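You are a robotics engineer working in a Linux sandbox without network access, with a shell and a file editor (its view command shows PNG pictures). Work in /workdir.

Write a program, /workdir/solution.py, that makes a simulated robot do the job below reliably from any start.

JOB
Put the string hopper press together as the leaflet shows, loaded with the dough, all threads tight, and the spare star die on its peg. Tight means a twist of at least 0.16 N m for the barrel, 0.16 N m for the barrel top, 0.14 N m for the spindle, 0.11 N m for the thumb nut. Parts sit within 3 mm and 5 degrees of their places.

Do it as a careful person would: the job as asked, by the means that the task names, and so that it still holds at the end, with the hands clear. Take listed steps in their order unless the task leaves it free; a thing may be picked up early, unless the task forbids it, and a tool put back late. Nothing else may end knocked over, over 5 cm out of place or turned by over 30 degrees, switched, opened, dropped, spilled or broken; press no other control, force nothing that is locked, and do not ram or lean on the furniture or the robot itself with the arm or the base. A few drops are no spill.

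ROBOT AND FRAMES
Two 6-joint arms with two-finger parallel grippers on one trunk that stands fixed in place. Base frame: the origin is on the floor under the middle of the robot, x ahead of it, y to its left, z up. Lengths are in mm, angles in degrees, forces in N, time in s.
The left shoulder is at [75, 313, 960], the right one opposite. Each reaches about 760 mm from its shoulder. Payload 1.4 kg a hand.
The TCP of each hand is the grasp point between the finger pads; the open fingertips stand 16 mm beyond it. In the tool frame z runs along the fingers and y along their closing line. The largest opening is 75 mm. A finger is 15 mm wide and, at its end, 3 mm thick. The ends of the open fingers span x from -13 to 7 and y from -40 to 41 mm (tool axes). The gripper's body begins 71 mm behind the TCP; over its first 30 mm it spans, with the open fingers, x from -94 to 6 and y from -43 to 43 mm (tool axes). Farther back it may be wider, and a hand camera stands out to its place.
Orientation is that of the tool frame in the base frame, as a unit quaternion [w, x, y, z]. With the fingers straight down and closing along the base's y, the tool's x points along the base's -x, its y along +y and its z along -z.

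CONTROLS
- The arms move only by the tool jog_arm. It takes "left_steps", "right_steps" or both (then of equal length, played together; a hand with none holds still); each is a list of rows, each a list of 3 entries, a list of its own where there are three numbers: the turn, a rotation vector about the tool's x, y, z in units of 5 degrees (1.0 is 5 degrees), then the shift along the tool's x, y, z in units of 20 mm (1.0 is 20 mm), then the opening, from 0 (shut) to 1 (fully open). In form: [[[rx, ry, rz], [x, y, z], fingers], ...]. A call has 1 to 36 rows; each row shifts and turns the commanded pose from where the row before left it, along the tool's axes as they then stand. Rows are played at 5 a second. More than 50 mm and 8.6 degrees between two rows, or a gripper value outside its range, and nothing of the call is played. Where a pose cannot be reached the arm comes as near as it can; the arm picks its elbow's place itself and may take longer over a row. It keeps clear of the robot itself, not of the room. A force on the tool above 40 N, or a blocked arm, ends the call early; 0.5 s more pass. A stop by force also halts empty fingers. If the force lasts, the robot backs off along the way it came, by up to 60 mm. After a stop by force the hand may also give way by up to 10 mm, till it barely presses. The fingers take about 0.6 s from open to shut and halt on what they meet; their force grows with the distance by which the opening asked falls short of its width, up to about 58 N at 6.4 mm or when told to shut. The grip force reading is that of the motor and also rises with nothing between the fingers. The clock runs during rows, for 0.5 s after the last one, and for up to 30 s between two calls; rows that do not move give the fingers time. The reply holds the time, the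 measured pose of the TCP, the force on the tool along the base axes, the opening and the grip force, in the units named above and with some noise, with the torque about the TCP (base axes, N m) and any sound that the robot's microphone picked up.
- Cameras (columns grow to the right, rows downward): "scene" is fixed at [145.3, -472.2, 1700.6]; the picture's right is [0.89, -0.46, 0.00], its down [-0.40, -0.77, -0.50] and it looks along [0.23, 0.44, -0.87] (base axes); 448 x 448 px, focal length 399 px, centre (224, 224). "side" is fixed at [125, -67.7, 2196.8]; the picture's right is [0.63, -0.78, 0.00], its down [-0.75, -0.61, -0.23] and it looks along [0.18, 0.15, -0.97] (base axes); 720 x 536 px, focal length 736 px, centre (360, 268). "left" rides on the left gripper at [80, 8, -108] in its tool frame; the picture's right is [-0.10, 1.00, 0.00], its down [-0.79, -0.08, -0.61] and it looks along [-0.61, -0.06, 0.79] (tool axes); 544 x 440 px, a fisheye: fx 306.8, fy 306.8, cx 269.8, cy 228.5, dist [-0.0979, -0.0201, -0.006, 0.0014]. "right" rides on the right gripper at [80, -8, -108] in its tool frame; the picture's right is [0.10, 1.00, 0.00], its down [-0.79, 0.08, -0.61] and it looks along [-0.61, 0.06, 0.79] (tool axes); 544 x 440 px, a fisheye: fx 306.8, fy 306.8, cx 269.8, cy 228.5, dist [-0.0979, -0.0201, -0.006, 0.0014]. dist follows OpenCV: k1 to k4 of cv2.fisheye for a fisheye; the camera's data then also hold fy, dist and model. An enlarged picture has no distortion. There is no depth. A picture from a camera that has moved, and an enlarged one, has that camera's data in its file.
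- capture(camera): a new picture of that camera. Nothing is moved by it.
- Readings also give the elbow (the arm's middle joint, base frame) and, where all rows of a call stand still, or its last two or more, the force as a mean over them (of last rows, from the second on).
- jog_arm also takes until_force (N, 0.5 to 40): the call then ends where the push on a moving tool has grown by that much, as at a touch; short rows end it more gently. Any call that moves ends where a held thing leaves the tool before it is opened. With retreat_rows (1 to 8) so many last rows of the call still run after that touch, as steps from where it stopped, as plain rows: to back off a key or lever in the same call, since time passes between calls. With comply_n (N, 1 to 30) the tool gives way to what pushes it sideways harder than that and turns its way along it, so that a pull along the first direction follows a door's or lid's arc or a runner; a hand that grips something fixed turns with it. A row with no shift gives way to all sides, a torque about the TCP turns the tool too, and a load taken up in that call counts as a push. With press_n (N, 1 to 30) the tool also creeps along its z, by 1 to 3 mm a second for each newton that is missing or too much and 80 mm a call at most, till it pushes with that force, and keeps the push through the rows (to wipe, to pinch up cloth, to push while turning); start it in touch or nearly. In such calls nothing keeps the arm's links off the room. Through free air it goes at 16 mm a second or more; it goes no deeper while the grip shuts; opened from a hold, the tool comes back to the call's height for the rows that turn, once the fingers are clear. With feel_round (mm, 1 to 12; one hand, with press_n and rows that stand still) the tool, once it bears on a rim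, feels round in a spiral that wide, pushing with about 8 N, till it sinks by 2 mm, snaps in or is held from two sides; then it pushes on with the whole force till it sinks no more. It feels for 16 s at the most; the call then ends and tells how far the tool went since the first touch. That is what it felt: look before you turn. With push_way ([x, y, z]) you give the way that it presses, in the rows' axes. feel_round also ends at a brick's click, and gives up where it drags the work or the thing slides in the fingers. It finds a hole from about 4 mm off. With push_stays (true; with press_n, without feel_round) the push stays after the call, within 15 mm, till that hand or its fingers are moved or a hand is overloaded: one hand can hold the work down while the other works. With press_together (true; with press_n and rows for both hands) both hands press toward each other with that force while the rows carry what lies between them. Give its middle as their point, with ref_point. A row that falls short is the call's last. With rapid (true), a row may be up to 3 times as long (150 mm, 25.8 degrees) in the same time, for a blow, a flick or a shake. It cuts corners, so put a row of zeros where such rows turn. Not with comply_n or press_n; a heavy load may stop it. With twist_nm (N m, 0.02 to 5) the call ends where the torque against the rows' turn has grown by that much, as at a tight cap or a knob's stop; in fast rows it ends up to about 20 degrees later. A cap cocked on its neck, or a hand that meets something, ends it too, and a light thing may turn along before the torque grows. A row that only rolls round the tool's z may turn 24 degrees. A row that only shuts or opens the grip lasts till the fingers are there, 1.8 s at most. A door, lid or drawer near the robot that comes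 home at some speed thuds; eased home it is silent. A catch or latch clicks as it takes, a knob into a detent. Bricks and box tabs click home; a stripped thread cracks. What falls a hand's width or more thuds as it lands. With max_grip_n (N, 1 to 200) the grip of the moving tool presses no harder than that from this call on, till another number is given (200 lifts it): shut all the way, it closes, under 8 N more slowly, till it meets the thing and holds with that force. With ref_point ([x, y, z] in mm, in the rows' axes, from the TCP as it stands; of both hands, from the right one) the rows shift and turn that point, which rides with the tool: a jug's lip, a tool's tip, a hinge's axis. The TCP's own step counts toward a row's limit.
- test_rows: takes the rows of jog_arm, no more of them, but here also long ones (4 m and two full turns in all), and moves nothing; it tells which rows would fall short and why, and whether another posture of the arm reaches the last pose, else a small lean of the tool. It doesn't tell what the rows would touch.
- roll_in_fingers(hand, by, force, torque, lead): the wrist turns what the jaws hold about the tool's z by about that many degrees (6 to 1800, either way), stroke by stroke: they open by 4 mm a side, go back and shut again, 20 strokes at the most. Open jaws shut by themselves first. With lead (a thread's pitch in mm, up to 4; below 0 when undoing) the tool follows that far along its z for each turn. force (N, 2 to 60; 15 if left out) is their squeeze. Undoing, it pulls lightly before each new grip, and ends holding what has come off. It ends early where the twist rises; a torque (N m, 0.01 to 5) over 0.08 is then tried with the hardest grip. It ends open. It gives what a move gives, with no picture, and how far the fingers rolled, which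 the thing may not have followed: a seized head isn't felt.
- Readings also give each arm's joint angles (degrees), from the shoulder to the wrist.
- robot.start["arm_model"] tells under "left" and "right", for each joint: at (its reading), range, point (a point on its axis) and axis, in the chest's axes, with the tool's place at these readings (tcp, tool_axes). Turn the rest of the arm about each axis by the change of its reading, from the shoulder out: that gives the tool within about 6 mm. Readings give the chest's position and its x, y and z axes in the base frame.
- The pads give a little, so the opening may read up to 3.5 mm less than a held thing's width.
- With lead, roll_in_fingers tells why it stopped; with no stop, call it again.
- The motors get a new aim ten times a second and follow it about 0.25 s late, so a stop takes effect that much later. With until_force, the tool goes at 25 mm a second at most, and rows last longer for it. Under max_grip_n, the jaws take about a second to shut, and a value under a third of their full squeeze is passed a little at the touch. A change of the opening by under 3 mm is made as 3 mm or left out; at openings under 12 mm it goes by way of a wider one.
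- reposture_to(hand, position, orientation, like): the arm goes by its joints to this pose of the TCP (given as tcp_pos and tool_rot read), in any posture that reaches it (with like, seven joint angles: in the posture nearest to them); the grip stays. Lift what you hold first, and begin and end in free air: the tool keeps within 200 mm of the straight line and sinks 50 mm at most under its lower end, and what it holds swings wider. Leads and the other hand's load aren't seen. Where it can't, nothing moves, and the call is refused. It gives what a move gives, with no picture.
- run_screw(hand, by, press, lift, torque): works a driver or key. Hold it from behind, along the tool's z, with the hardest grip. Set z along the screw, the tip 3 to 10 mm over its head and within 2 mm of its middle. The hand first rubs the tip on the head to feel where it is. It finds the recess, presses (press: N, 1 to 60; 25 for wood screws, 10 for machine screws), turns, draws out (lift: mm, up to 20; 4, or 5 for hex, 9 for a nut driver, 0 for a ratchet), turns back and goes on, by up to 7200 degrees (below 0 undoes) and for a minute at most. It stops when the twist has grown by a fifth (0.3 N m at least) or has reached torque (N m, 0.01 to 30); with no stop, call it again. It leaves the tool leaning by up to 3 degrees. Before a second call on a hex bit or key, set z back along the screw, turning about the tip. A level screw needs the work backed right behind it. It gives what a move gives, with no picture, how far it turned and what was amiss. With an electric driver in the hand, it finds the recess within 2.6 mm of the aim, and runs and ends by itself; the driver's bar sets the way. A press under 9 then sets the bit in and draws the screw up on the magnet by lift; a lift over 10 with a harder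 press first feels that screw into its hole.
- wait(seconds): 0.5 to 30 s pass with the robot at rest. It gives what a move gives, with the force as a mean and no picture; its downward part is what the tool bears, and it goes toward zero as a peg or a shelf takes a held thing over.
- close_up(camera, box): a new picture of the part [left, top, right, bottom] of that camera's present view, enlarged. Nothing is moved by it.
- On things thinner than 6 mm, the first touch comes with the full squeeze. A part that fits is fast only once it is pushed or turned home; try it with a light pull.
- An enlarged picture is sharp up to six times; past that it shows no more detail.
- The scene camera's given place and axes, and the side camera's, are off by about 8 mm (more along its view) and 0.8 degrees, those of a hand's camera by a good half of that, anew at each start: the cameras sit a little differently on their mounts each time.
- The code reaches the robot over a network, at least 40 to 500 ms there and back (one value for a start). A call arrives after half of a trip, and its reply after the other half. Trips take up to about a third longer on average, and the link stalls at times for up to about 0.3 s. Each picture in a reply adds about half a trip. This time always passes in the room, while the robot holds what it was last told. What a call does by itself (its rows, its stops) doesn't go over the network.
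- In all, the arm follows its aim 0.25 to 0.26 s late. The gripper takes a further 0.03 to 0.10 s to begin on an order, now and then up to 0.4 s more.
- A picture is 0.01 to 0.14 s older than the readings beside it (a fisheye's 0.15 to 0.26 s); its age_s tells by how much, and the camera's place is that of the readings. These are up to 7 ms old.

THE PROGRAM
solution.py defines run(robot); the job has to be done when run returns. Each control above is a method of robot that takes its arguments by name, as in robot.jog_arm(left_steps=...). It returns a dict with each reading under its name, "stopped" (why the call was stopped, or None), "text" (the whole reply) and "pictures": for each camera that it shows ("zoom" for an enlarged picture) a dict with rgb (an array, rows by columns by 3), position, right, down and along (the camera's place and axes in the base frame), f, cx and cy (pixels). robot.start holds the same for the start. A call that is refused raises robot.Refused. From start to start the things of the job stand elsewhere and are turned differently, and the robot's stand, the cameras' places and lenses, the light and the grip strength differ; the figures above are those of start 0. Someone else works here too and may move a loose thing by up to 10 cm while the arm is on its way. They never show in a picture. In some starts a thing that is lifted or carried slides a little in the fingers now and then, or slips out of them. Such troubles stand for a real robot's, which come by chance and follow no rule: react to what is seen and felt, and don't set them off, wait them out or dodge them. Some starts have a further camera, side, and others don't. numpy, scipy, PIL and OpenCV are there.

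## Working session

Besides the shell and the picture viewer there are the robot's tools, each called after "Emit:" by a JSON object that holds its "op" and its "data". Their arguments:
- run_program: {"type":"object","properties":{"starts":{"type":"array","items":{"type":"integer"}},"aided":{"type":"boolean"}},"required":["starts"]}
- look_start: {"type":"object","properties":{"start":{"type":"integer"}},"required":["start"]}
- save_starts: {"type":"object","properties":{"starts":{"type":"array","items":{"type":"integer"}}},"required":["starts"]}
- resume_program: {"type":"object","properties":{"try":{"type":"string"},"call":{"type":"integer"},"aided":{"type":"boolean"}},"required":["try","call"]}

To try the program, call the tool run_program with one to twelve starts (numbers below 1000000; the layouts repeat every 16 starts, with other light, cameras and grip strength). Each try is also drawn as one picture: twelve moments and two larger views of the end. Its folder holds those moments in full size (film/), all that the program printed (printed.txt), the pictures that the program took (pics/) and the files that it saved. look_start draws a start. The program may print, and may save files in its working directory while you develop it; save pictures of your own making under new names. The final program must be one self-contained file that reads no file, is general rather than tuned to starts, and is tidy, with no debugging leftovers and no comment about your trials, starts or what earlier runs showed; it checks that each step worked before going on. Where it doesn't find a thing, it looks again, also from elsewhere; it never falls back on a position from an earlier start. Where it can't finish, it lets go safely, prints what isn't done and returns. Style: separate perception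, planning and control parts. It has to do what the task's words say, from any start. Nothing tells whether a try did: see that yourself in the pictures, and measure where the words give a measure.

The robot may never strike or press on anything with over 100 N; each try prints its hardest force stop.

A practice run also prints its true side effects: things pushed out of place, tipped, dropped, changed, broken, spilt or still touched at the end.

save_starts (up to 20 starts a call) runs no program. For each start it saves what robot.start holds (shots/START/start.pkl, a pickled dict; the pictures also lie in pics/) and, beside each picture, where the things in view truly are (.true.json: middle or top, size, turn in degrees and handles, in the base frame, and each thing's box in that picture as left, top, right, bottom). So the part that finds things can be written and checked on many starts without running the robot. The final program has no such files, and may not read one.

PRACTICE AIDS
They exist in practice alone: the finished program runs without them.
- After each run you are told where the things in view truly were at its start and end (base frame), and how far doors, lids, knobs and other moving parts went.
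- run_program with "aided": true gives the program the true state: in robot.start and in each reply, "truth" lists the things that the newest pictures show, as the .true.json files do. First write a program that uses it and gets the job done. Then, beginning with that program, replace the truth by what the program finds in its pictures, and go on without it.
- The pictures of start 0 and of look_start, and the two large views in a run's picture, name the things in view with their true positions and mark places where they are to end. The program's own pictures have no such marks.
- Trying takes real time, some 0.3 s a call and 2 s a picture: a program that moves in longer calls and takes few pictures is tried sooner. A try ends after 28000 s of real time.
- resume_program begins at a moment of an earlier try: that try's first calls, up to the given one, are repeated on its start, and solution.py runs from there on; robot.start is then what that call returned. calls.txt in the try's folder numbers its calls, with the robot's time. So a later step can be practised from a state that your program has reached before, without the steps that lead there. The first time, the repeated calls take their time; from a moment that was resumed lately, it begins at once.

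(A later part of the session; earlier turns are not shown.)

```bash
cd /workdir; cat src/30_fit.py src/32_search.py
```

```text
# ======================================================================
# Perception: pictures, and fitting models to their edges
# ======================================================================

PIXEL_MIDDLE = 0.5
FIELD_ANGLE = 1.25      # radians off a camera's axis up to which its lens model is trusted
EDGE_CONTRAST = 12.0
FAINTEST_EDGE = 0.2
EDGE_NOISE = 1.2        # pixels


def camera_pose(picture):
    axes = np.array([picture["right"], picture["down"], picture["along"]], float).T
    return pose(picture["position"], Rotation.from_matrix(axes).as_matrix())


def pick_pixels(image, pixels):
    """The image's channels at pixels of any array shape, interpolated."""
    flat = np.asarray(pixels, np.float32).reshape(-1, 2)
    padded = np.resize(flat, (len(flat) // 512 + 1, 512, 2))
    values = cv2.remap(image, padded, None, cv2.INTER_LINEAR, borderMode=cv2.BORDER_REPLICATE)
    values = values.reshape(len(padded) * 512, -1)
    return values[:len(flat)].reshape(*pixels.shape[:-1], values.shape[1])


def ramp(values, low, high):
    return np.clip((values - low) / (high - low), 0, 1)


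class View:
    """A picture, with the pose of its camera and the things known to stand before it."""

    def __init__(self, picture, frame=None):
        self.rgb = picture["rgb"]
        self.height, self.width = self.rgb.shape[:2]
        self.f = float(picture["f"])
        self.centre = np.array([picture["cx"], picture["cy"]], float) - PIXEL_MIDDLE
        self.dist = np.array(picture["dist"], float) if "dist" in picture else None
        self.pose = camera_pose(picture) if frame is None else frame
        self.screens = []
        self.smoothed, self.classes = {}, {}

    @property
    def eye(self):
        return self.pose[:3, 3]

    def bend(self, angle):
        k1, k2, k3, k4 = self.dist
        square = angle * angle
        return angle * (1 + square * (k1 + square * (k2 + square * (k3 + square * k4))))

    def project(self, points):
        """Pixels of points in the base frame; far outside the picture for those not in sight."""
        local = apply(inverse(self.pose), np.atleast_2d(points))
        radial = np.maximum(np.hypot(local[:, 0], local[:, 1]), 1e-9)
        angle = np.arctan2(radial, local[:, 2])
        limited = np.minimum(angle, FIELD_ANGLE)
        spread = np.tan(limited) if self.dist is None else self.bend(limited)
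        spread = np.where(angle > FIELD_ANGLE, 20.0, spread)
        return self.centre + local[:, :2] * (self.f * spread / radial)[:, None]

    def rays(self, pixels):
        flat = (np.atleast_2d(pixels) - self.centre) / self.f
        if self.dist is not None:
            radial = np.maximum(np.linalg.norm(flat, axis=1), 1e-9)
            angles = np.linspace(0, FIELD_ANGLE, 200)
            flat = flat * (np.tan(np.interp(radial, self.bend(angles), angles)) / radial)[:, None]
        return unit(np.c_[flat, np.ones(len(flat))]) @ self.pose[:3, :3].T

    def on_level(self, pixels, z):
        """Where the sight lines through these pixels meet the height z."""
        rays = self.rays(pixels)
        return self.eye + rays * ((z - self.eye[2]) / np.minimum(rays[:, 2], -1e-6))[:, None]

    def inside(self, pixels, margin=2):
        return ((pixels >= margin) & (pixels <= (self.width - 1 - margin,
                                                 self.height - 1 - margin))).all(-1)

    def shows(self, points):
        return self.inside(self.project(points)) & ~Group(self.screens).hides(points, self.eye)

    def scale(self, point):
        """Pixels for a millimetre at this point."""
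        return self.f / norm(point - self.eye)

    def sample(self, pixels, blur=0.8):
        """Colours at these pixels, with the dark tones stretched."""
        if blur not in self.smoothed:
            tones = 100 * np.log(self.rgb.astype(np.float32) + 60)
            self.smoothed[blur] = cv2.GaussianBlur(tones, (0, 0), blur)
        return pick_pixels(self.smoothed[blur], pixels)

    def colour(self, *names):
        """How much each pixel belongs to one of these colour classes, from 0 to 1."""
        if not self.classes:
            rgb = cv2.GaussianBlur(self.rgb.astype(np.float32), (0, 0), 0.8) + 4
            hue, saturation, value = cv2.split(cv2.cvtColor(rgb, cv2.COLOR_RGB2HSV))
            hue = wrap(hue)
            green = ramp(rgb[..., 1] / np.maximum(rgb[..., 0], rgb[..., 2]), 1.04, 1.10)
            self.classes = {
                "green": green * ramp(value, 35, 55),
                "red": ramp(abs(hue - 3), 15, 9) * ramp(saturation, 0.32, 0.45),
                "wood": ramp(abs(hue - 22), 15, 10) * ramp(saturation, 0.3, 0.4),
                "brass": ramp(abs(hue - 43), 22, 15) * ramp(saturation, 0.36, 0.5),
                "pale": ramp(saturation, 0.34, 0.24) * ramp(value, 100, 135) * (1 - green)}
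        return np.max([self.classes[name] for name in names], 0).astype(np.float32)

    def stencil(self, *names):
        """The same view, with these colour classes white and all else black."""
        view = copy(self)
        view.rgb, view.smoothed = np.dstack([200 * self.colour(*names)] * 3), {}
        return view

    @cached_property
    def blind(self):
        """The pixels in which the hand or what it holds is in the way."""
        size = (self.width // 6, self.height // 6)
        pixels = (np.stack(np.meshgrid(*map(np.arange, size)), -1).reshape(-1, 2) + 0.5) * 6
        hidden = Group(self.screens).hides(self.eye + 400 * self.rays(pixels), self.eye)
        mask = cv2.dilate(hidden.reshape(size[::-1]).astype(np.float32), np.ones((2, 2)))
        return cv2.resize(mask, (self.width, self.height))

    def silhouette(self, body):
        mask = np.zeros((self.height, self.width), np.uint8)
        for hull in body.hulls():
            corners = np.round(16 * self.project(hull)).astype(np.int32)
            cv2.fillConvexPoly(mask, cv2.convexHull(corners), 1, cv2.LINE_8, 4)
        return mask


class Outline:
    """The edges of one body that one view should show."""

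    def __init__(self, view, body, obstacles=(), spacing=5.0):
        self.view, self.body = view, body
        step = max(spacing / view.scale(body.position), 0.5)
        points, tangents = body.edges(view.eye, step)
        seen = view.inside(view.project(points), 4)
        seen[seen] = ~Group([body, *obstacles]).hides(points[seen], view.eye)
        self.points = apply(inverse(body.pose), points[seen])
        self.tangents = tangents[seen] @ body.pose[:3, :3]

    def __len__(self):
        return len(self.points)

    def place(self):
        """The edge points in the base frame, their pixels, and the edges' normals there."""
        points = apply(self.body.pose, self.points)
        pixels = self.view.project(points)
        ahead = self.view.project(points + 0.1 * self.tangents @ self.body.pose[:3, :3].T)
        along = unit(ahead - pixels)
        return points, pixels, np.c_[-along[:, 1], along[:, 0]]

    def contrast(self, pixels, normals, blur):
        """How strongly the picture changes across the edges at these pixels, from 0 to 1."""
        along = normals[..., ::-1] * (1, -1) * 1.5 * blur
        change = sum(self.view.sample(pixels + 0.7 * blur * normals + k * along, blur)
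                     - self.view.sample(pixels - 0.7 * blur * normals + k * along, blur)
                     for k in (-1, 1))
        strength = np.linalg.norm(change, axis=-1) / 2
        return strength / (strength + EDGE_CONTRAST) * self.view.inside(pixels)

    def offsets(self, reach):
        """For each point, the way along its normal to the likeliest edge, and its worth."""
        _, pixels, normals = self.place()
        blur = 0.8 if reach < 5 else 1.4 if reach < 10 else 2.4
        count = np.ceil(reach / blur * 1.6)
        steps = np.arange(-count, count + 1) * blur / 1.6
        strength = self.contrast(pixels[:, None] + steps[:, None] * normals[:, None],
                                 normals[:, None], blur)
        before, middle, after = strength[:, :-2], strength[:, 1:-1], strength[:, 2:]
        peak = (middle >= before) & (middle > after) & (middle > FAINTEST_EDGE)
        way = steps[1:-1] + (blur / 3.2) * (before - after) / np.minimum(
            before - 2 * middle + after, -1e-6)
        merit = np.where(peak, middle * np.exp(-2.0 * (steps[1:-1] / reach) ** 2), 0)
        rows, best = np.arange(len(pixels)), merit.argmax(1)
        return way[rows, best] * peak[rows, best], (middle * peak)[rows, best]

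    def support(self, reach=2.0):
        """The share of the edge points that have an edge of the picture close by."""
        if len(self) < 8:
            return 0.0
        way, worth = self.offsets(max(reach, 2.0) + 1)
        return float(np.mean((worth > 0) & (np.abs(way) < reach)))

    def best_shift(self, reach):
        """The shift in the picture, up to reach pixels, that suits the edges best."""
        _, pixels, normals = self.place()
        every = slice(None, None, max(1, len(pixels) // 150))
        shift = np.zeros(2)
        while reach > 2:
            blur = 0.8 if reach < 12 else 1.4 if reach < 24 else 2.4 if reach < 100 else 4.0
            count = np.ceil(reach / blur / 1.5)
            line = np.arange(-count, count + 1) * blur * 1.5
            grid = shift + np.stack(np.meshgrid(line, line), -1).reshape(-1, 2)
            scores = self.contrast(pixels[every] + grid[:, None], normals[None, every], blur)
            shift = grid[scores.mean(1).argmax()]
            reach = 0 if blur == 0.8 else 2.5 * blur
        return shift


@dataclass
class Fit:
    """Where a body was seen, how surely, and the share of its edges that bear it out."""

    pose: np.ndarray
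    covariance: np.ndarray
    support: float


def fit_edges(view, expected, spread, obstacles=(), slide=0.0, reach=8.0, start=None):
    """Moves a body from its expected pose, or from start, till it lies on the picture's edges.

    spread is the expected pose's covariance, or its six standard deviations. The body is first
    slid across the picture by up to slide mm; then edges are sought up to reach pixels away.
    """
    covariance = np.asarray(spread, float)
    covariance = covariance if covariance.ndim == 2 else np.diag(covariance ** 2)
    prior = np.linalg.inv(covariance)
    body = Group(expected.shapes, expected.pose if start is None else start)
    obstacles = [*view.screens, *obstacles]
    outline = Outline(view, body, obstacles)
    if slide and len(outline) >= 8:
        middle = outline.place()[0].mean(0)
        shift = outline.best_shift(min(slide * view.scale(middle), 160))
        ray = view.rays(view.project(middle) + shift)[0]
        body.pose = shifted(body.pose, view.eye + ray * norm(middle - view.eye) - middle)
    reaches = [r for r in (20, 14, 10, 7, 5, 3, 2, 2) if r <= reach]
    for stage, radius in enumerate(reaches):
        if stage == len(reaches) - 2 or (stage == 0 and slide) or radius == 10:
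            outline = Outline(view, body, obstacles)
        if len(outline) < 8:
            return Fit(expected.pose, covariance, 0.0)
        _, pixels, normals = outline.place()
        way, worth = outline.offsets(radius)
        found = pixels + way[:, None] * normals
        for _ in range(3):
            points = apply(body.pose, outline.points)
            pixels = view.project(points)
            gradient = np.stack([((view.project(points + 0.05 * axis) - pixels) * normals).sum(1)
                                 for axis in np.eye(3)], 1) / 0.05
            rates = np.c_[gradient, np.radians(np.cross(points - body.position, gradient))]
            miss = ((found - pixels) * normals).sum(1)
            weight = worth / (1 + (3 * miss / radius) ** 2) ** 2 / max(EDGE_NOISE, radius / 2) ** 2
            matrix = prior + rates.T @ (rates * weight[:, None])
            vector = prior @ difference(expected.pose, body.pose) + rates.T @ (miss * weight)
            body.pose = nudged(body.pose, np.linalg.solve(matrix, vector))
    return Fit(body.pose, np.linalg.inv(matrix), outline.support())


def fit_in_depth(view, expected, spread, obstacles, slide, enough):
    """Like fit_edges, but from nearer and farther starts too, till the support is enough."""
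    sight, best = unit(expected.position - view.eye), None
    for share in (0, -0.5, 0.5, -1, 1):
        start = shifted(expected.pose, share * slide * sight)
        seen = fit_edges(view, expected, spread, obstacles, slide, 20, start)
        best = seen if best is None or seen.support > best.support else best
        if best.support > enough:
            break
    return best


# ======================================================================
# Perception: searching a picture for a part
# ======================================================================

WORK_AREA = ((120.0, 800.0), (-560.0, 640.0))       # what the arms can reach of the table
CLOSE = 2.0     # pixels for a millimetre, from which a part's edges alone tell what it is
SURE = 0.5      # the score over which a sighting needs no other to bear it out


def in_work_area(point):
    return all(low < value < high for value, (low, high) in zip(point, WORK_AREA))


def waiting(kind, frame):
    """The part as it waits to be taken."""
    holder = () if has_fallen(frame) else kind.holder
    return Group([*kind.shapes, Group(holder, blank=True)], frame)


def match_colour(view, kind, body, reach=0):
    """Slides the part's silhouette by up to reach pixels to where its colour fills it and ends.

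    Returns a score of at most 1, and the shift.
    """
    patch = () if has_fallen(body.pose) else kind.patch
    shape = view.silhouette(Group(patch or kind.shapes, body.pose))
    left, top, width, height = cv2.boundingRect(shape)
    rim = max(2, int(0.12 * np.sqrt(shape.sum())))
    if not 12 < shape.sum() < 0.5 * shape.size:
        return 0.0, np.zeros(2)
    pad = rim + reach

    def window(image, margin):
        image = cv2.copyMakeBorder(image, pad, pad, pad, pad, cv2.BORDER_CONSTANT, value=0)
        return image[top + pad - margin:top + pad + height + margin,
                     left + pad - margin:left + pad + width + margin].astype(np.float32)

    inner = window(shape, rim)
    brush = cv2.getStructuringElement(cv2.MORPH_ELLIPSE, (2 * rim + 1, 2 * rim + 1))
    outer = cv2.dilate(inner, brush) - inner
    seen = window(1 - view.blind, pad)
    colour = window(view.colour(*kind.colours), pad) * seen
    filled, spilt = (cv2.matchTemplate(colour, mask, cv2.TM_CCORR) / np.maximum(
        cv2.matchTemplate(seen, mask, cv2.TM_CCORR), 0.75 * mask.sum()) for mask in (inner, outer))
    _, score, _, place = cv2.minMaxLoc(filled - spilt)
    return score, np.array(place, float) - reach


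def colour_candidates(view, kind, table, lean=0):
    """Poses at which patches of the part's colour could be the part, the likeliest first."""
    mask = (view.colour(kind.colours[0]) * (1 - view.blind) > 0.5).astype(np.uint8)
    mask = cv2.morphologyEx(mask, cv2.MORPH_CLOSE, np.ones((3, 3)))
    _, _, stats, middles = cv2.connectedComponentsWithStats(mask)
    lying, found = pose(turn=(0, lean, 0)), []
    share = 0.2 if kind.name == STAND.name else 0.5 if lean else 0.7
    core = apply(lying, UP * kind.height * share)       # where the patch's middle lies on it
    level = table + core[2] + (TRAY_FLOOR - footing(kind, lying)[2] if lean else kind.rest)
    period = 360 if lean % 180 else kind.period
    for (_, _, width, height, area), middle in zip(stats[1:], middles[1:]):
        spot = view.on_level(middle, level)[0]
        size = view.scale(spot) * kind.radius
        largest = 3 * size + 60 * view.scale(spot)
        if not in_work_area(spot) or not 0.1 * size < np.sqrt(area) < largest:
            continue
        tried = []
        for yaw in np.arange(0, period, 12) if period > 90 else [0]:
            place = spot
            for reach in (int(max(width / 2, height / 2, size)), 3, 0):
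                frame = upright(*place, yaw) @ shifted(lying, -core)
                if reach:
                    score, shift = match_colour(view, kind, Group([], frame), reach)
                    place = view.on_level(view.project(place) + shift, level)[0]
                if score < 0.2:
                    break
            tried.append((score, frame))
        found += sorted(tried, key=lambda item: -item[0])[:3]
    return [frame for score, frame in sorted(found, key=lambda item: -item[0]) if score > 0.25]


def rate_sighting(view, kind, frame):
    """How well edges and colour bear out that the part is at this pose, from 0 to 1."""
    body = waiting(kind, frame)
    colour = match_colour(view, kind, body, 1)[0]
    if view.scale(body.position) > CLOSE:
        return Outline(view, body, view.screens).support() * ramp(colour, 0, 0.5)
    score = Outline(view, body, view.screens).support(1.2) * colour
    if kind.pierced is not None and not has_fallen(frame):
        middle, beside = (view.sample(view.project(apply(frame, points))).mean(1) for points in (
            [UP * kind.height], [UP * kind.height + 0.6 * kind.grip.width / 2 * heading(angle)
                                 for angle in range(0, 360, 45)]))
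        dark = ramp(np.median(beside) - middle[0], 10, 30)
        score *= 0.5 + 0.5 * (dark if kind.pierced else 1 - dark)
    return max(score, 0)


def search(view, kind, table, upset=False):
    """Poses at which a loose part may be, each after its score. If upset, it may lie anyhow."""
    found, rocking = [], 8 if upset else 0.5
    for lean in (0, *kind.leans) if upset else (0,):
        spread = (15, 15, 5, rocking, rocking, 10 if lean or kind.period > 90 else 0.01)
        frames = colour_candidates(view, kind, table, lean)[:4]
        if lean % 180:      # its colour hardly tells which way round a lying part is
            frames += [turned(frame, UP * 180, footing(kind, frame)) for frame in frames[:2]]
        for frame in frames:
            reach = 20 if view.scale(frame[:3, 3]) > CLOSE else 5
            frame = fit_edges(view, waiting(kind, frame), spread, reach=reach).pose
            found.append((rate_sighting(view, kind, frame) * (0.92 if lean else 1), frame))
    return found


def search_stand(view, kind, table):
    """The score and the pose of the likeliest stand, with the camera's pose known only roughly.

    Its plate is first laid on the outline of the red patch, and then tried both ways round.
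    """
    spread, patch, best = (25, 25, 22, 3.5, 3.5, 10), view.stencil(*kind.colours), (0.0, None)
    half_turn = turned(np.eye(4), UP * 180, np.array([PLATE[0], 0, 0]))
    for frame in colour_candidates(view, kind, table)[:6]:
        plate = Group([kind.shapes[0], Group(kind.shapes[1:], blank=True)], frame)
        for flip in (np.eye(4), half_turn):
            plate.pose = frame = frame @ flip
            for _ in range(2):
                frame = fit_edges(patch, plate, spread, reach=20, start=frame).pose
            seen = fit_edges(view, waiting(kind, plate.pose), spread, reach=10, start=frame).pose
            best = max(best, (rate_sighting(view, kind, seen), seen), key=lambda item: item[0])
            if best[0] > 0.65:
                return best
    return best


@dataclass(eq=False)
class Sighting:
    """A place where a part seems to be."""

    kind: Kind
    pose: np.ndarray
    score: float = 1.0

    @property
    def middle(self):
        return apply(self.pose, UP * self.kind.height / 2)

    def repeats(self, other):
        return self.kind is other.kind and norm(self.middle - other.middle) < 20

    def covers(self, point):
        return waiting(self.kind, self.pose).distance([point])[0] < 5

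    def excludes(self, other):
        """Whether the two cannot both be right."""
        room = max(25, 0.75 * (min(self.kind.radius, 31) + min(other.kind.radius, 31)))
        return (self.kind is other.kind or norm((self.middle - other.middle)[:2]) < room
                or self.covers(other.middle) or other.covers(self.middle))


def best_reading(sightings):
    """The sightings that go together and are the surest as a whole."""
    if not sightings:
        return []
    one = np.eye(len(sightings))
    rivals = [one[i] + one[j] for i, a in enumerate(sightings) for j, b in enumerate(sightings[:i])
              if a.excludes(b)]
    chosen = milp([-sighting.score ** 3 for sighting in sightings], integrality=1,
                  constraints=LinearConstraint([*one, *rivals], ub=1)).x
    return [sighting for sighting, share in zip(sightings, chosen) if share > 0.5]
```

```bash
cd /workdir; cat src/34_reckon.py src/36_world.py
```

```text
# ======================================================================
# Perception: where the hands and the stand truly are
# ======================================================================

SIDES = ("left", "right")
USUAL_TABLE = 720.0
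# An arm's errors, six of each: of its joints' zeros, of its foot, of its tool, the joints'
# play, their sag under load, and a slack that holds only near the present posture.
ZEROS, FOOT, TOOL, PLAY, SAG, SLACK = (slice(i, i + 6) for i in range(0, 36, 6))
SLACK_SPREAD = np.array([0.8, 0.8, 0.8, 0.2, 0.2, 0.2])
ERROR_SPREAD = np.r_[[3.0] * 6, 8, 8, 8, 1, 1, 1, 0.7, 0.7, 0.7, 0.4, 0.4, 0.4,
                     [0.08] * 6, [0.1] * 6, SLACK_SPREAD]
STAND_SPREAD = np.array([50, 50, 25, 0.03, 0.03, 20])
USUAL_PLAY = np.array([-0.15, 0, 0, 0, -0.08, -0.08])
STAND_SLOT = slice(72, 78)


class Reckoner:
    """A Kalman filter that learns each arm's errors and the stand's pose from looks at it."""

    def __init__(self, chains):
        self.chains = chains
        self.slots = {side: slice(36 * i, 36 * i + 36) for i, side in enumerate(SIDES)}
        self.errors = np.zeros(72)
        for slot in self.slots.values():
            self.errors[slot][PLAY] = USUAL_PLAY
        self.stand = upright(0, 0, USUAL_TABLE)
        self.covariance = np.diag(np.r_[ERROR_SPREAD, ERROR_SPREAD, STAND_SPREAD] ** 2)

    @property
    def table(self):
        return self.stand[2, 3]

    def forward(self, side, joints, play):
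        """Like Chain.forward, for the true tool; also how its pose hangs on the errors."""
        chain, errors = self.chains[side], self.errors[self.slots[side]]
        lever = chain.forward(joints)[1][2]
        tool, rates, places = chain.forward(
            joints + errors[ZEROS] + errors[PLAY] * play + errors[SAG] * lever)
        tool = shifted(turned(tool, errors[FOOT][3:], places[0]), errors[FOOT][:3])
        axes = np.kron(np.eye(2), tool[:3, :3])
        tool = nudged(tool, axes @ errors[TOOL] + errors[SLACK])
        return tool, rates, places, np.hstack([rates, carry_twist(places[0], tool[:3, 3]), axes,
                                               rates * play, rates * lever, np.eye(6)])

    def note_motion(self, side, degrees):
        """An arm has moved by so many degrees, which wears off what was known of its slack."""
        kept = np.exp(-degrees / 15)
        slack = np.arange(78)[self.slots[side]][SLACK]
        self.errors[slack] *= kept
        self.covariance[slack] *= kept
        self.covariance[:, slack] *= kept
        self.covariance[slack, slack] += (1 - kept ** 2) * SLACK_SPREAD ** 2

    def doubt_stand(self, shift, turn):
        """The stand may have slid by about this much."""
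        self.covariance[STAND_SLOT, STAND_SLOT] += np.diag([shift, shift, 0, 0, 0, turn]) ** 2

    def put_stand(self, frame):
        self.stand = upright(*frame[:2, 3], self.table, yaw_of(frame))
        self.doubt_stand(30, 10)

    def sight_model(self, side, joints, play):
        """How the stand's apparent pose hangs on all errors, and that pose's covariance."""
        tool, _, _, rates = self.forward(side, joints, play)
        matrix = np.zeros((6, 78))
        matrix[:, self.slots[side]] = -carry_twist(tool[:3, 3], self.stand[:3, 3]) @ rates
        matrix[:, STAND_SLOT] = np.eye(6)
        return matrix, matrix @ self.covariance @ matrix.T

    def allow_for(self, side, joints, play, frame):
        """If the arm's errors cannot explain where the stand is seen, it must have moved.

        If that does not explain it either, the errors are known less well than was thought.
        """
        miss, slot = difference(frame, self.stand), self.slots[side]

        def is_unlikely():
            return miss @ np.linalg.solve(self.sight_model(side, joints, play)[1], miss) > 25

        if is_unlikely():
            self.doubt_stand(2 + norm(miss[:2]), 0.5 + abs(miss[5]))
        if is_unlikely():
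            self.covariance[slot, slot] += np.diag(0.1 * ERROR_SPREAD) ** 2

    def take_in(self, side, joints, play, seen):
        """Learns from a fit of the stand that was made with sight_model's covariance.

        The update is iterated, since the errors are too large to act linearly.
        """
        self.allow_for(side, joints, play, seen.pose)
        from_hand = inverse(self.forward(side, joints, play)[0]) @ seen.pose
        errors, stand, change = self.errors, self.stand, np.zeros(78)
        for _ in range(3):
            matrix, spread = self.sight_model(side, joints, play)
            gain = self.covariance @ matrix.T @ np.linalg.inv(spread)
            miss = difference(self.forward(side, joints, play)[0] @ from_hand, self.stand)
            change = gain @ (miss + matrix @ change)
            self.errors, self.stand = errors + change[:72], nudged(stand, change[STAND_SLOT])
        self.covariance -= gain @ (spread - seen.covariance) @ gain.T
        self.covariance = (self.covariance + self.covariance.T) / 2


# How a part may slip in the fingers: by how much it drops, and by how much it pivots.
SLIPS = [(drop, pivot) for pivot in (0, -9, 9, -18, 18) for drop in (0, 7, -7)]


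class World:
    """What is known of the table: the press so far, the loose parts, and the bare top."""

    CELL = 5.0

    def __init__(self, reckoner):
        self.reckoner = reckoner
        self.fitted = {}        # the parts in the press, with their poses in the stand's frame
        self.loose = {}         # the other parts, with their poses,
        self.trust = {}         # how sure these are,
        self.sightings = []     # all places where one seemed to be,
        self.refuted = []       # and those where it turned out not to be
        self.homes = {}         # where each part was first taken from
        self.tried = []         # the places and bearings at which a hand has tried the present part
        axes = [np.arange(low, high, self.CELL) for low, high in WORK_AREA]
        self.cells = np.stack(np.meshgrid(*axes, indexing="ij"), -1)
        self.bare = np.zeros(self.cells.shape[:2], bool)

    @property
    def stand(self):
        return self.reckoner.stand

    @property
    def table(self):
        return self.reckoner.table

    def press(self, without=None, doubted=None):
        """The press as it stands. A doubted part hides what is behind it, but shows no edges."""
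        return Group([*STAND.shapes, *(Group(kind.shapes, frame, blank=kind is doubted)
                                       for kind, frame in self.fitted.items()
                                       if kind is not without)], self.stand)

    def others(self, without=None):
        return [waiting(kind, frame) for kind, frame in self.loose.items() if kind is not without]

    def obstacles(self, without=None):
        return [*([] if without is STAND else [self.press(without)]), *self.others(without)]

    def map_bare_table(self, view):
        points = np.c_[self.cells.reshape(-1, 2), np.full(self.bare.size, self.table)]
        green = pick_pixels(view.colour("green"), view.project(points))[:, 0] > 0.6
        steep = unit(view.eye - points)[:, 2] > 0.5
        self.bare |= (green & steep & view.shows(points)).reshape(self.bare.shape)

    def fix_hand(self, arm, view, doubted=None, slide=4.0, guess=None):
        """Finds the hand's pose against the press from a picture of it. Tells if that worked.

        If the press does not look as expected, it may have slid or turned on the table.
        """
        state = arm.side, arm.joints, arm.play
        guess, enough = (self.stand, 0.82) if guess is None else (guess, 0.9)

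        def fit(start, slide, doubt=False):
            press = self.press(doubted=doubted)
            spread = self.reckoner.sight_model(*state)[1]
            if doubt:
                press.pose, spread = start, spread + np.diag([8, 8, 2, 0.5, 0.5, 5]) ** 2
            return fit_edges(view, press, spread, self.others(), slide, 20 if doubt else 14, start)

        seen = best = fit(self.stand, slide)
        for turn, slide in ((0, 4), (0, 20), (-12, 10), (12, 10), (-24, 10), (24, 10)):
            if best.support < enough:
                other = fit(nudged(guess, np.r_[0, 0, 0, UP * turn]), slide, doubt=True)
                best = max(best, other, key=lambda fit: fit.support)
        if best.support > max(seen.support + 0.06, 0.7):
            self.reckoner.allow_for(*state, best.pose)
            seen = fit(best.pose, 0)
        if seen.support > 0.7:
            self.reckoner.take_in(*state, seen)
            arm.place_view(view)
        return seen.support > 0.7

    def fix_part(self, view, kind, slide=10.0):
        """Finds a loose part's exact pose from a close picture. Tells if it is there."""
        expected = waiting(kind, self.loose[kind])
        rocking = 0.4 if expected.pose[2, 2] == 1 else 4
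        turning = 5 if kind.period > 90 or has_fallen(expected.pose) else 0.01
        spread = (slide, slide, 0.6 * slide, rocking, rocking, turning)
        seen = fit_in_depth(view, expected, spread, self.obstacles(kind), slide, 0.85)
        if kind is HANDLE:      # It looks much the same when it lies upside down.
            overturned = waiting(kind, expected.pose @ pose(UP * kind.height, (180, 0, 0)))
            other = fit_in_depth(view, overturned, spread, self.obstacles(kind), slide, 0.85)
            seen = max(seen, other, key=lambda fit: fit.support + 0.04 * has_fallen(fit.pose))
        # From close by, polished steel shows the colours of its surroundings.
        coloured = (kind in (PISTON, SPINDLE) or slide < 5
                    or match_colour(view, kind, Group([], seen.pose), 2)[0] > 0.2)
        there = seen.support > (0.55 if coloured else 0.8)
        if there:
            self.loose[kind] = righted(seen.pose)
        return there

    def fix_height(self, view, kind):
        """Checks how far down its thread a part has come. Tells if it stands on the axis."""
        body = Group(kind.shapes, self.stand @ self.fitted[kind])
        seen = fit_edges(view, body, (0.3, 0.3, 3, 0.3, 0.3, 0.01), [self.press(kind)], reach=14)
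        level = seen.pose[2, 3] - self.table
        if seen.support > 0.55 and abs(level - self.fitted[kind][2, 3]) > 0.8:
            self.fitted[kind][2, 3] = level - 0.3
        return seen.support > 0.55

    def find_in_seat(self, view, kind):
        """Where a part lies in or near its seat, or None; and whether it is truly seated."""
        seat = self.stand @ self.fitted[kind]
        if kind is DOUGH:
            return None, self.holds_dough(view)
        spread = (1.5, 1.5, 3, 2, 2, 5 if kind is HANDLE else 0.01)
        body, press = Group(kind.shapes, seat), [self.press(kind)]
        seen = fit_edges(view, body, spread, press, reach=20)
        if seen.support < 0.55:
            seen = fit_in_depth(view, body, (10, 10, 6, 8, 8, spread[5]), press, 15, 0.85)
        if seen.support < 0.55:
            return None, False
        miss, sight = difference(seen.pose, seat), unit(seat[:3, 3] - view.eye)
        return seen.pose, (norm(np.cross(sight, miss[:3])) < 1.8 and abs(sight @ miss[:3]) < 4
                           and norm(miss[3:5]) < kind.rocking)

    def holds_dough(self, view):
        """Whether the dough's top shows deep in the barrel, with bare wall above it."""
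        top, shares = DOUGH.seat[2] + DOUGH.height, []
        for radius, level in ((12, top), (22, top + 9)):
            circle = [radius * heading(angle) + UP * level for angle in range(0, 360, 10)]
            points = apply(self.stand, circle)
            points = points[view.shows(points) & ~self.press(DOUGH).hides(points, view.eye)]
            if len(points) < 4:
                return False
            shares.append(pick_pixels(view.colour("pale"), view.project(points)).mean())
        return shares[0] > 0.5 > shares[1]

    def fix_square(self, view):
        """Finds how the spindle's square is turned, by the bearing of its level edges."""
        frame = fit_edges(view, Group(SPINDLE.shapes[:1], self.stand @ self.fitted[SPINDLE]),
                          (2, 2, 2, 0.3, 0.3, 0.01), slide=3, reach=10).pose
        square, stud = (view.silhouette(Group([disc(*size)], frame))
                        for size in ((6, 71.5, 79), (3.8, 79.5, 95)))
        pixels = np.argwhere(square > stud)[:, ::-1].astype(float)
        slopes = np.stack([view.sample(pixels + step, 1.4) - view.sample(pixels - step, 1.4)
                           for step in np.eye(2)], 1).sum(2)
        here, along = (view.on_level(pixels + step, frame[2, 3] + 76)
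                       for step in (0, unit(slopes[:, ::-1] * (1, -1))))
        bearings = bearing((along - here).T)
        # Upright edges look like level ones that run along the line of sight.
        across = np.abs(wrap(bearings - bearing(frame[:3, 3] - view.eye), 180)) > 30
        weights = np.linalg.norm(slopes, axis=1) * across
        yaw = max(np.arange(0, 90, 0.5),
                  key=lambda yaw: weights @ np.exp(-(wrap(bearings - yaw, 90) / 3.5) ** 2))
        self.fitted[SPINDLE] = upright(*SPINDLE.seat, yaw - yaw_of(self.stand))

    def find_stand(self, *views):
        """Searches pictures for the stand. Returns the pose that it seems to have, or None."""
        press = replace(STAND, shapes=self.press().shapes)
        for view in views:
            score, frame = search_stand(view, press, self.table)
            if score > 0.45:
                return frame
        return None

    def find_parts(self, view, upset=None):
        """Searches a picture for all loose parts, of which one may have fallen over."""
        for old in self.sightings:
            if norm(old.middle - view.eye) < 480 and view.shows(around(old.middle, 30)).all():
                old.score *= 0.7
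        for kind in (kind for kind in PARTS if kind not in self.fitted):
            for score, frame in search(view, kind, self.table, kind is upset):
                far = ramp(norm(frame[:3, 3] - view.eye), 430, 750)
                new = Sighting(kind, righted(frame), score * (1 - 0.6 * far))
                new.score *= 0.6 ** sum(map(new.repeats, self.refuted))
                same = [new, *filter(new.repeats, self.sightings)]
                self.sightings = [other for other in self.sightings if other not in same]
                self.sightings.append(max(same, key=lambda other: other.score))
        self.weigh_sightings()

    def examine(self, view, kind, upset=None):
        """Searches an enlarged picture of where a part seems to be, which bears that out or not."""
        score, frame = max([(0, None), *search(view, kind, self.table, kind is upset)],
                           key=lambda item: item[0])
        if score > SURE:
            self.sightings = [other for other in self.sightings if other.kind is not kind]
            self.sightings.append(Sighting(kind, righted(frame), score))
        else:
            self.refute(kind)
        self.weigh_sightings()

    def weigh_sightings(self):
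        """Settles on the likeliest place for each loose part."""
        press = self.press()
        self.sightings = [other for other in self.sightings if other.score > 0.2
                          and press.distance([other.middle])[0] > min(0.6 * other.kind.radius, 9)]
        chosen = best_reading(self.sightings)
        self.loose = {sighting.kind: sighting.pose for sighting in chosen}
        self.trust = {sighting.kind: sighting.score for sighting in chosen}

    def knows(self, kind):
        return kind in self.loose and self.trust[kind] > SURE

    def refute(self, kind):
        """A part is not where it was thought to be."""
        self.refuted.append(Sighting(kind, self.loose.pop(kind)))
        self.sightings = [other for other in self.sightings if not other.repeats(self.refuted[-1])]

    def rethink(self, view, kind):
        """A close picture does not show a part as expected. It may lie there another way up."""
        expected = Sighting(kind, self.loose[kind])
        self.refute(kind)
        found = [Sighting(kind, righted(frame), score)
                 for score, frame in search(view, kind, self.table, True)
                 if score > 0.7 and frame[:3, 2] @ expected.pose[:3, 2] < 0.98]
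        found = [other for other in found if norm(other.middle - expected.middle) < 35]
        if found:
            self.restore(kind, max(found, key=lambda other: other.score).pose)

    def remove(self, kind):
        """A part has been taken from the table. Returns where it was."""
        taken = Sighting(kind, self.loose.pop(kind))
        self.sightings = [other for other in self.sightings if not other.excludes(taken)]
        self.homes.setdefault(kind, footing(kind, taken.pose))
        return taken.pose

    def level_places(self, kind):
        """Places on the trays that are known to be level, since parts have stood there."""
        return [place for other, place in self.homes.items()
                if not other.holder and (other is kind or other.rest == TRAY_FLOOR)]

    def has_room(self, kind, points):
        """Whether a part could lie along these points, clear of the things and of their holders."""
        holders = [Group(other.holder, pose(place)) for other, place in self.homes.items()]
        return Group([*self.obstacles(kind), *holders]).distance(points).min() > 20

    def unseat(self, kind, place):
        """A part is not in its seat: it is higher on its thread, lies near by, or is gone."""
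        seat = self.fitted.pop(kind)
        if place is not None:
            miss = difference(place, self.stand @ seat)
            if kind.pitch and norm(miss[:2]) < 3 and norm(miss[3:5]) < 6:
                self.fitted[kind] = shifted(seat, UP * miss[2])
            else:
                self.restore(kind, righted(place))

    def restore(self, kind, frame):
        """A part has been set down on the table."""
        self.loose[kind], self.trust[kind] = frame, 1.0
        self.sightings.append(Sighting(kind, frame))


def fit_camera_mount(arm, view):
    """Corrects the camera's place on the hand by where it shows the fingers. Tells if it could."""
    hand, view.screens = view.screens[0], []
    about_camera = carry_twist(view.eye, hand.position)
    spread = about_camera @ np.diag([3, 3, 3, 0.3, 0.3, 0.3]) ** 2 @ about_camera.T
    seen = fit_in_depth(view, hand, spread, (), 12, 0.92)
    if seen.support > 0.8:
        arm.mount = inverse(seen.pose) @ view.pose
    arm.place_view(view)
    return seen.support > 0.8


def fit_hold(arm, view, obstacles=()):
    """Finds how the part sits in the fingers, also after it has slid. Tells if it could."""
    shapes, tip = view.screens.pop().shapes, apply(arm.tool, FINGERTIP)

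    def fit(frame, spread, slide, reach):
        axes = carry_twist(tip, frame[:3, 3]) @ np.kron(np.eye(2), arm.tool[:3, :3])
        covariance = axes @ np.diag(np.square(spread)) @ axes.T
        return fit_edges(view, Group(shapes, frame), covariance, obstacles, slide, reach)

    def merit(seen):
        return seen.support - 0.004 * norm(difference(seen.pose, expected))

    expected = arm.tool @ arm.first_hold
    seen = best = fit(expected, (1.5, 1, 1.5, 1, 2, 2), 3, 14)
    for drop, pivot in SLIPS:
        if merit(best) < 0.85:
            start = turned(shifted(expected, -UP * drop), pivot * arm.tool[:3, 1], tip)
            best = max(best, fit(start, (4, 1.5, 4, 1.5, 5, 2), 6, 20), key=merit)
    if merit(best) > merit(seen) + 0.05:
        seen = fit(best.pose, (4, 1.5, 4, 1.5, 5, 2), 0, 10)
        arm.first_hold = inverse(arm.tool) @ seen.pose
    if seen.support > 0.45:
        arm.hold = inverse(arm.tool) @ seen.pose
    arm.place_view(view)
    return seen.support > 0.45


def righted(frame):
    """The pose set quite upright if it leans no more than may be a fault of the fit."""
    return upright(*frame[:3, 3], yaw_of(frame)) if norm(lean_of(frame)) < 5 else frame


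def around(point, radius):
    """Points that span a ball, for a picture to take in."""
    return point + radius * np.vstack([np.eye(3), -np.eye(3)])
```

```bash
cd /workdir; cat src/50_arm.py
```

```text
# ======================================================================
# Control: one arm with its hand and camera
# ======================================================================

ROW_SHIFT, ROW_TURN, MOST_ROWS = 48.0, 8.4, 36
# The joints trail their orders: by their friction (degrees), and by their load (N m a degree).
FRICTION = np.array([0.3, 0.75, 0.6, 0.45, 0.4, 0.38])
STIFFNESS = np.array([1.4, 1.4, 1.4, 0.175, 0.175, 0.175])
SHOULDER, WRIST = 1, [3, 4]
JOINT_PACE = 6.0        # degrees a row that a joint can keep up with
WARNINGS = ("out of reach", "leant on something")
JOINT_NOISE, TOOL_NOISE = 0.04, np.array([0.07, 0.07, 0.07, 0.06, 0.06, 0.06])


def tool_reading(reply, side):
    w, x, y, z = reply[f"{side}_tool_rot"]
    return pose(reply[f"{side}_tcp_pos"], Rotation.from_quat((x, y, z, w)).as_matrix())


def check(stopped):
    if stopped:
        raise Trouble(f"a move was stopped: {stopped}")


class Arm:
    """Drives an arm by joint angles as they read, and knows where that puts its hand."""

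    def __init__(self, robot, side, reckoner):
        self.robot, self.side, self.reckoner = robot, side, reckoner
        self.chain = reckoner.chains[side]
        self.lens = robot.start["pictures"][side]
        self.mount = inverse(tool_reading(robot.start, side)) @ camera_pose(self.lens)
        self.given_eye = self.mount[:3, 3]
        self.joints = self.read_joints(robot.start)
        self.order = self.joints.copy()
        self.gap = self.asked_gap = min(robot.start[f"{side}_finger_gap"], FULL_GAP)
        self.play, self.twist = np.zeros(6), 0.0
        self.bias = np.zeros(6)                 # the lead that the joints need near this posture
        self.held = self.grip = None            # the part in the hand, and how it is gripped
        self.first_hold = self.hold = None      # its pose in tool axes, as taken and as last seen
        self.source = None                      # the place, bearing and tilt for setting it down
        self.mishaps = 0                        # how often it has failed to go in since

    # Where the hand is

    def read_joints(self, reply):
        """The joint angles, made finer by the reading of the tool's pose."""
        joints = np.array(reply[f"{self.side}_joint angles"], float)[self.chain.used]
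        tool, rates, _ = self.chain.forward(joints)
        miss = difference(tool_reading(reply, self.side), tool)
        spread = rates @ rates.T + np.diag(TOOL_NOISE / JOINT_NOISE) ** 2
        return joints + rates.T @ np.linalg.solve(spread, miss)

    def forward(self, joints):
        return self.reckoner.forward(self.side, joints, self.play)

    @property
    def tool(self):
        return self.forward(self.joints)[0]

    @property
    def foot(self):
        return self.chain.points[0]

    def load(self):
        """The held part where it is now."""
        return Group(held_shapes(self.held, round(self.gap, 1)), self.tool @ self.hold)

    def lead(self, joints, force=(0, 0, 0)):
        """How far the orders must lead the joints to bear the held part and to exert a force."""
        levers = np.degrees(self.chain.forward(joints)[1][:3]) / 1000
        weight = self.held.weight if self.held else 0.0
        return (force + UP * weight) @ levers / STIFFNESS + self.bias

    @property
    def ease(self):
        """The orders under which the joints stay where they are, with no strain."""
        return self.joints + self.lead(self.joints)

    def ways_since(self, joints):
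        """Which way each joint has moved from these angles, if it has."""
        return np.sign(self.joints - joints) * (np.abs(self.joints - joints) > 0.2)

    def learn_bias(self, ways):
        """Learns from how far the joints, having gone these ways, rest short of their orders."""
        surplus = self.order - self.ease - 0.85 * FRICTION * np.sign(ways)
        self.bias = np.clip(self.bias + 0.25 * surplus * np.abs(ways), -1.2, 1.2)

    # Its camera

    def place_view(self, view):
        view.pose = self.tool @ self.mount
        view.screens = [Group(hand_shapes(self.gap), self.tool)]
        if self.held:
            view.screens.append(self.load())
        return view

    def frame(self, points):
        """The box in the camera's picture that takes in these points, if enlarging it pays."""
        lens = View(self.lens, self.tool @ self.mount)
        size = (lens.width, lens.height)
        pixels = np.clip(lens.project(points), 0, size)
        half = max(np.ptp(pixels, axis=0).max() / 2, 45)
        middle = (pixels.min(0) + pixels.max(0)) / 2
        if half < 150 and norm(middle - lens.centre) + half < 270:
            return [int(c) for c in np.clip([middle - half, middle + half], 0, size).ravel()]
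        return None

    def look(self, points=None):
        """The camera's whole picture, or an enlarged one of these points, with the arm at rest."""
        for _ in range(3):
            corners = None if points is None else self.frame(points)
            if corners:
                view = View(self.robot.close_up(camera=self.side, box=corners)["pictures"]["zoom"])
            else:
                view = View(self.robot.capture(camera=self.side)["pictures"][self.side])
            if norm(apply(self.chain.forward(self.joints)[0], self.given_eye) - view.eye) < 2.5:
                break
            before = self.joints
            self.note(self.robot.wait(seconds=0.5))
            if np.abs(self.joints - before).max() < 0.1:
                break
        return self.place_view(view)

    # Its motions

    def rows_between(self, last, order):
        """The rows from one joint order to the next, each after the order that it ends at."""
        step = inverse(self.chain.forward(last)[0]) @ self.chain.forward(order)[0]
        turn, shift = rotation_vector(step), step[:3, 3]
        if norm(shift) > ROW_SHIFT or norm(turn) > ROW_TURN:
            middle = (last + order) / 2
            return self.rows_between(last, middle) + self.rows_between(middle, order)
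        return [(order, [(turn / 5).tolist(), (shift / 20).tolist(), self.asked_gap / FULL_GAP])]

    def send(self, orders, rest=2, **options):
        """Plays joint orders, a row each, and then rests. Returns why it was stopped, if so."""
        orders = np.clip([*orders, *[orders[-1]] * rest], self.chain.low + 3, self.chain.high - 3)
        rows = [row for last, order in zip([self.order, *orders], orders)
                for row in self.rows_between(last, order)]
        while rows:
            batch, rows = rows[:MOST_ROWS], rows[MOST_ROWS:]
            steps = {f"{self.side}_steps": [row for _, row in batch]}
            reply = self.robot.jog_arm(**steps, **options)
            self.order = batch[-1][0]
            self.note(reply)
            if reply["stopped"]:
                self.order = self.joints.copy()
            stopped = reply["stopped"] or next((w for w in WARNINGS if w in reply["text"]), None)
            if stopped:
                self.renew_order()
                return stopped
        return None

    def renew_order(self):
        """Sets the robot's aim to where the arm is.

        Rows only change the aim, so it is known less well after a stop or after many of them.
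        """
        order = self.ease
        tool = self.chain.forward(order)[0]
        x, y, z, w = Rotation.from_matrix(tool[:3, :3]).as_quat()
        like = np.zeros(7)
        like[self.chain.used] = order
        with suppress(self.robot.Refused):
            reply = self.robot.reposture_to(hand=self.side, position=tool[:3, 3].tolist(),
                                            orientation=[w, x, y, z], like=like.tolist())
            self.order = order
            self.note(reply)

    def note(self, reply):
        before, self.joints = self.joints, self.read_joints(reply)
        self.gap = reply[f"{self.side}_finger_gap"]
        self.twist = reply[f"{self.side}_moment"][2]
        moved = self.joints - before
        pull = np.tanh((self.order - self.ease) / 0.15)
        self.play += (pull - self.play) * ramp(np.abs(moved), 0.1, 0.4)
        self.bias *= np.exp(-np.abs(moved).max() / 40)
        self.reckoner.note_motion(self.side, np.abs(moved).max())

    def follow(self, path, speed=35.0, turning=7.0):
        """Goes through these joint angles, leading the joints by what friction holds back.

        speed and turning are the most for one row.
        """
        path = np.array([self.joints, *path])
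        tools = [self.chain.forward(joints)[0] for joints in path]
        steps = np.array([difference(b, a) for a, b in zip(tools, tools[1:])])
        lengths = np.max([np.linalg.norm(steps[:, :3], axis=1) / speed,
                          np.linalg.norm(steps[:, 3:], axis=1) / turning,
                          np.abs(np.diff(path, axis=0)).max(1) / JOINT_PACE], 0) + 1e-6
        ends = np.r_[0, np.cumsum(lengths)]
        count = int(ends[-1]) + 3
        pace = np.minimum(np.minimum(np.arange(count) + 1, count - np.arange(count)), 3)
        marks = np.cumsum(pace) / pace.sum() * ends[-1]
        legs = np.diff(path, axis=0)[np.clip(np.searchsorted(ends, marks) - 1, 0, len(steps) - 1)]
        ways = np.tanh(legs / 0.4)
        stations = np.array([np.interp(marks, ends, column) for column in path.T]).T
        leads = np.array([self.lead(joints) for joints in stations])
        check(self.send(stations + leads + FRICTION * ways))
        self.learn_bias(ways[-1])

    def pull(self, path, force):
        """Drags what is gripped through these joint angles; force is a first guess of the drag.

        Ends early if the thing begins to creep out of the fingers.
        """
        strain = self.lead(self.joints, force) + FRICTION * np.tanh((path[0] - self.joints) / 0.4)
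        widest = self.gap
        for joints in path:
            stopped = self.send(np.linspace(self.order, joints + strain, 3)[1:], rest=1)
            widest = max(widest, self.gap)
            if stopped or self.gap < widest - 0.9:
                break
            strain = strain + 0.6 * (joints - self.joints)
        self.send(np.linspace(self.order, self.ease, 4)[1:])

    def relax(self):
        """Takes the strain off the joints, so that they stay where they are."""
        if self.gap > self.asked_gap + 2:
            self.send([self.ease], rest=0)
        else:
            self.renew_order()

    def miss(self, goal, tip):
        """The twist that brings a point of the hand (tool axes) to where a goal pose puts it."""
        tool = self.tool
        return carry_twist(tool[:3, 3], apply(tool, tip)) @ difference(goal, tool)

    def rates(self, tip):
        """The twist of a point of the hand (tool axes) for a degree of each joint."""
        tool, rates = self.forward(self.joints)[:2]
        return carry_twist(tool[:3, 3], apply(tool, tip)) @ rates

    def correction(self, goal, tip, across, height, lean):
        """The change of as few joints as will bring a point of the hand near enough to its goal."""
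        miss, rates, change = self.miss(goal, tip), self.rates(tip), np.zeros(6)
        if norm(miss[:2]) > 5 + across or abs(miss[2]) > 4 + height or norm(miss[3:]) > lean:
            change = np.linalg.solve(rates, miss)
        elif abs(miss[2]) > height:
            change[[SHOULDER, *WRIST]] = np.linalg.solve(rates[:3, [SHOULDER, *WRIST]], miss[:3])
        elif norm(miss[:2]) > across:
            change[WRIST] = np.linalg.solve(rates[:2, WRIST], miss[:2])
        return change / max(np.abs(change).max() / JOINT_PACE, 1)

    def settle(self, goal, tip, across=0.5, height=1.5, lean=1.5, rounds=12):
        """Brings a point of the hand to its goal in small steps.

        A joint that sticks is led further each time.
        """
        extra, last = np.zeros(6), np.ones(6)
        for count in range(rounds + 1):
            change = self.correction(goal, tip, across, height, lean)
            if count == rounds or not change.any():
                break
            way = np.sign(change) * (np.abs(change) > 0.15 * min(across, 1))
            extra, before = extra * (way == last), self.joints
            order = self.ease + change * np.abs(way) + way * (0.7 * FRICTION + extra)
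            check(self.send([np.where((way == 0) & (last == 0), self.order, order)], rest=1))
            self.learn_bias(self.ways_since(before))
            stuck = np.abs(self.joints - before) < 0.5 * np.abs(change)
            extra, last = (extra + np.maximum(0.3 * FRICTION, 0.15)) * stuck, way
        if count:
            before = self.joints
            self.relax()
            self.learn_bias(self.ways_since(before))

    def sinking(self, tip):
        """How a point of the hand moves for a millimetre's descent by the shoulder alone, and
        the degrees which that takes."""
        way = self.rates(tip)[:3, SHOULDER]
        return way / -way[2], 1 / -way[2]

    def sink(self, depth):
        """Lowers the hand by the shoulder alone: the other joints stick, so it stays in line."""
        turn = depth * self.sinking(FINGERTIP)[1]
        first, last = self.ease, self.ease
        last[SHOULDER] += turn + np.sign(turn) * FRICTION[SHOULDER]
        return self.send(np.linspace(first, last, 2 + int(norm(last - first) / 0.25)))

    def swing(self, tools, push=0.0, **options):
        """Goes through poses that lie a row apart, bearing down with a force."""
        path = [self.joints]
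        for tool in tools:
            path.append(reach(self, tool, path[-1], margin=0.5))
            if path[-1] is None:
                raise Trouble("a pose is out of reach")
        ways = np.tanh(np.diff(path[1:], axis=0) / 0.4)
        return self.send([joints + self.lead(joints, -UP * push) + FRICTION * way
                          for joints, way in zip(path[2:], ways)], **options)

    def set_gap(self, gap, squeeze=None):
        self.asked_gap = float(np.clip(gap, 0, FULL_GAP))
        self.send([self.order], **({"max_grip_n": squeeze} if squeeze else {}))

    def close(self, grip):
        """Closes the fingers on a part. Tells if they feel it."""
        self.grip = grip
        self.set_gap(grip.width - grip.bite, grip.squeeze)
        return self.feels()

    def take_hold(self, kind, frame):
        """Notes that the fingers have closed on a part at this pose, which centres it."""
        frame = inverse(self.tool) @ frame
        axis = unit(frame[:3, 2] * (1, 0, 1))
        hold = pose(frame[:3, 3], np.c_[np.cross((0, 1, 0), axis), (0, 1, 0), axis])
        hold[1, 3] = 0
        self.held, self.hold, self.first_hold, self.mishaps = kind, hold, hold, 0

    def feels(self):
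        return self.asked_gap + 2 < self.gap < self.grip.width + 2.5
```

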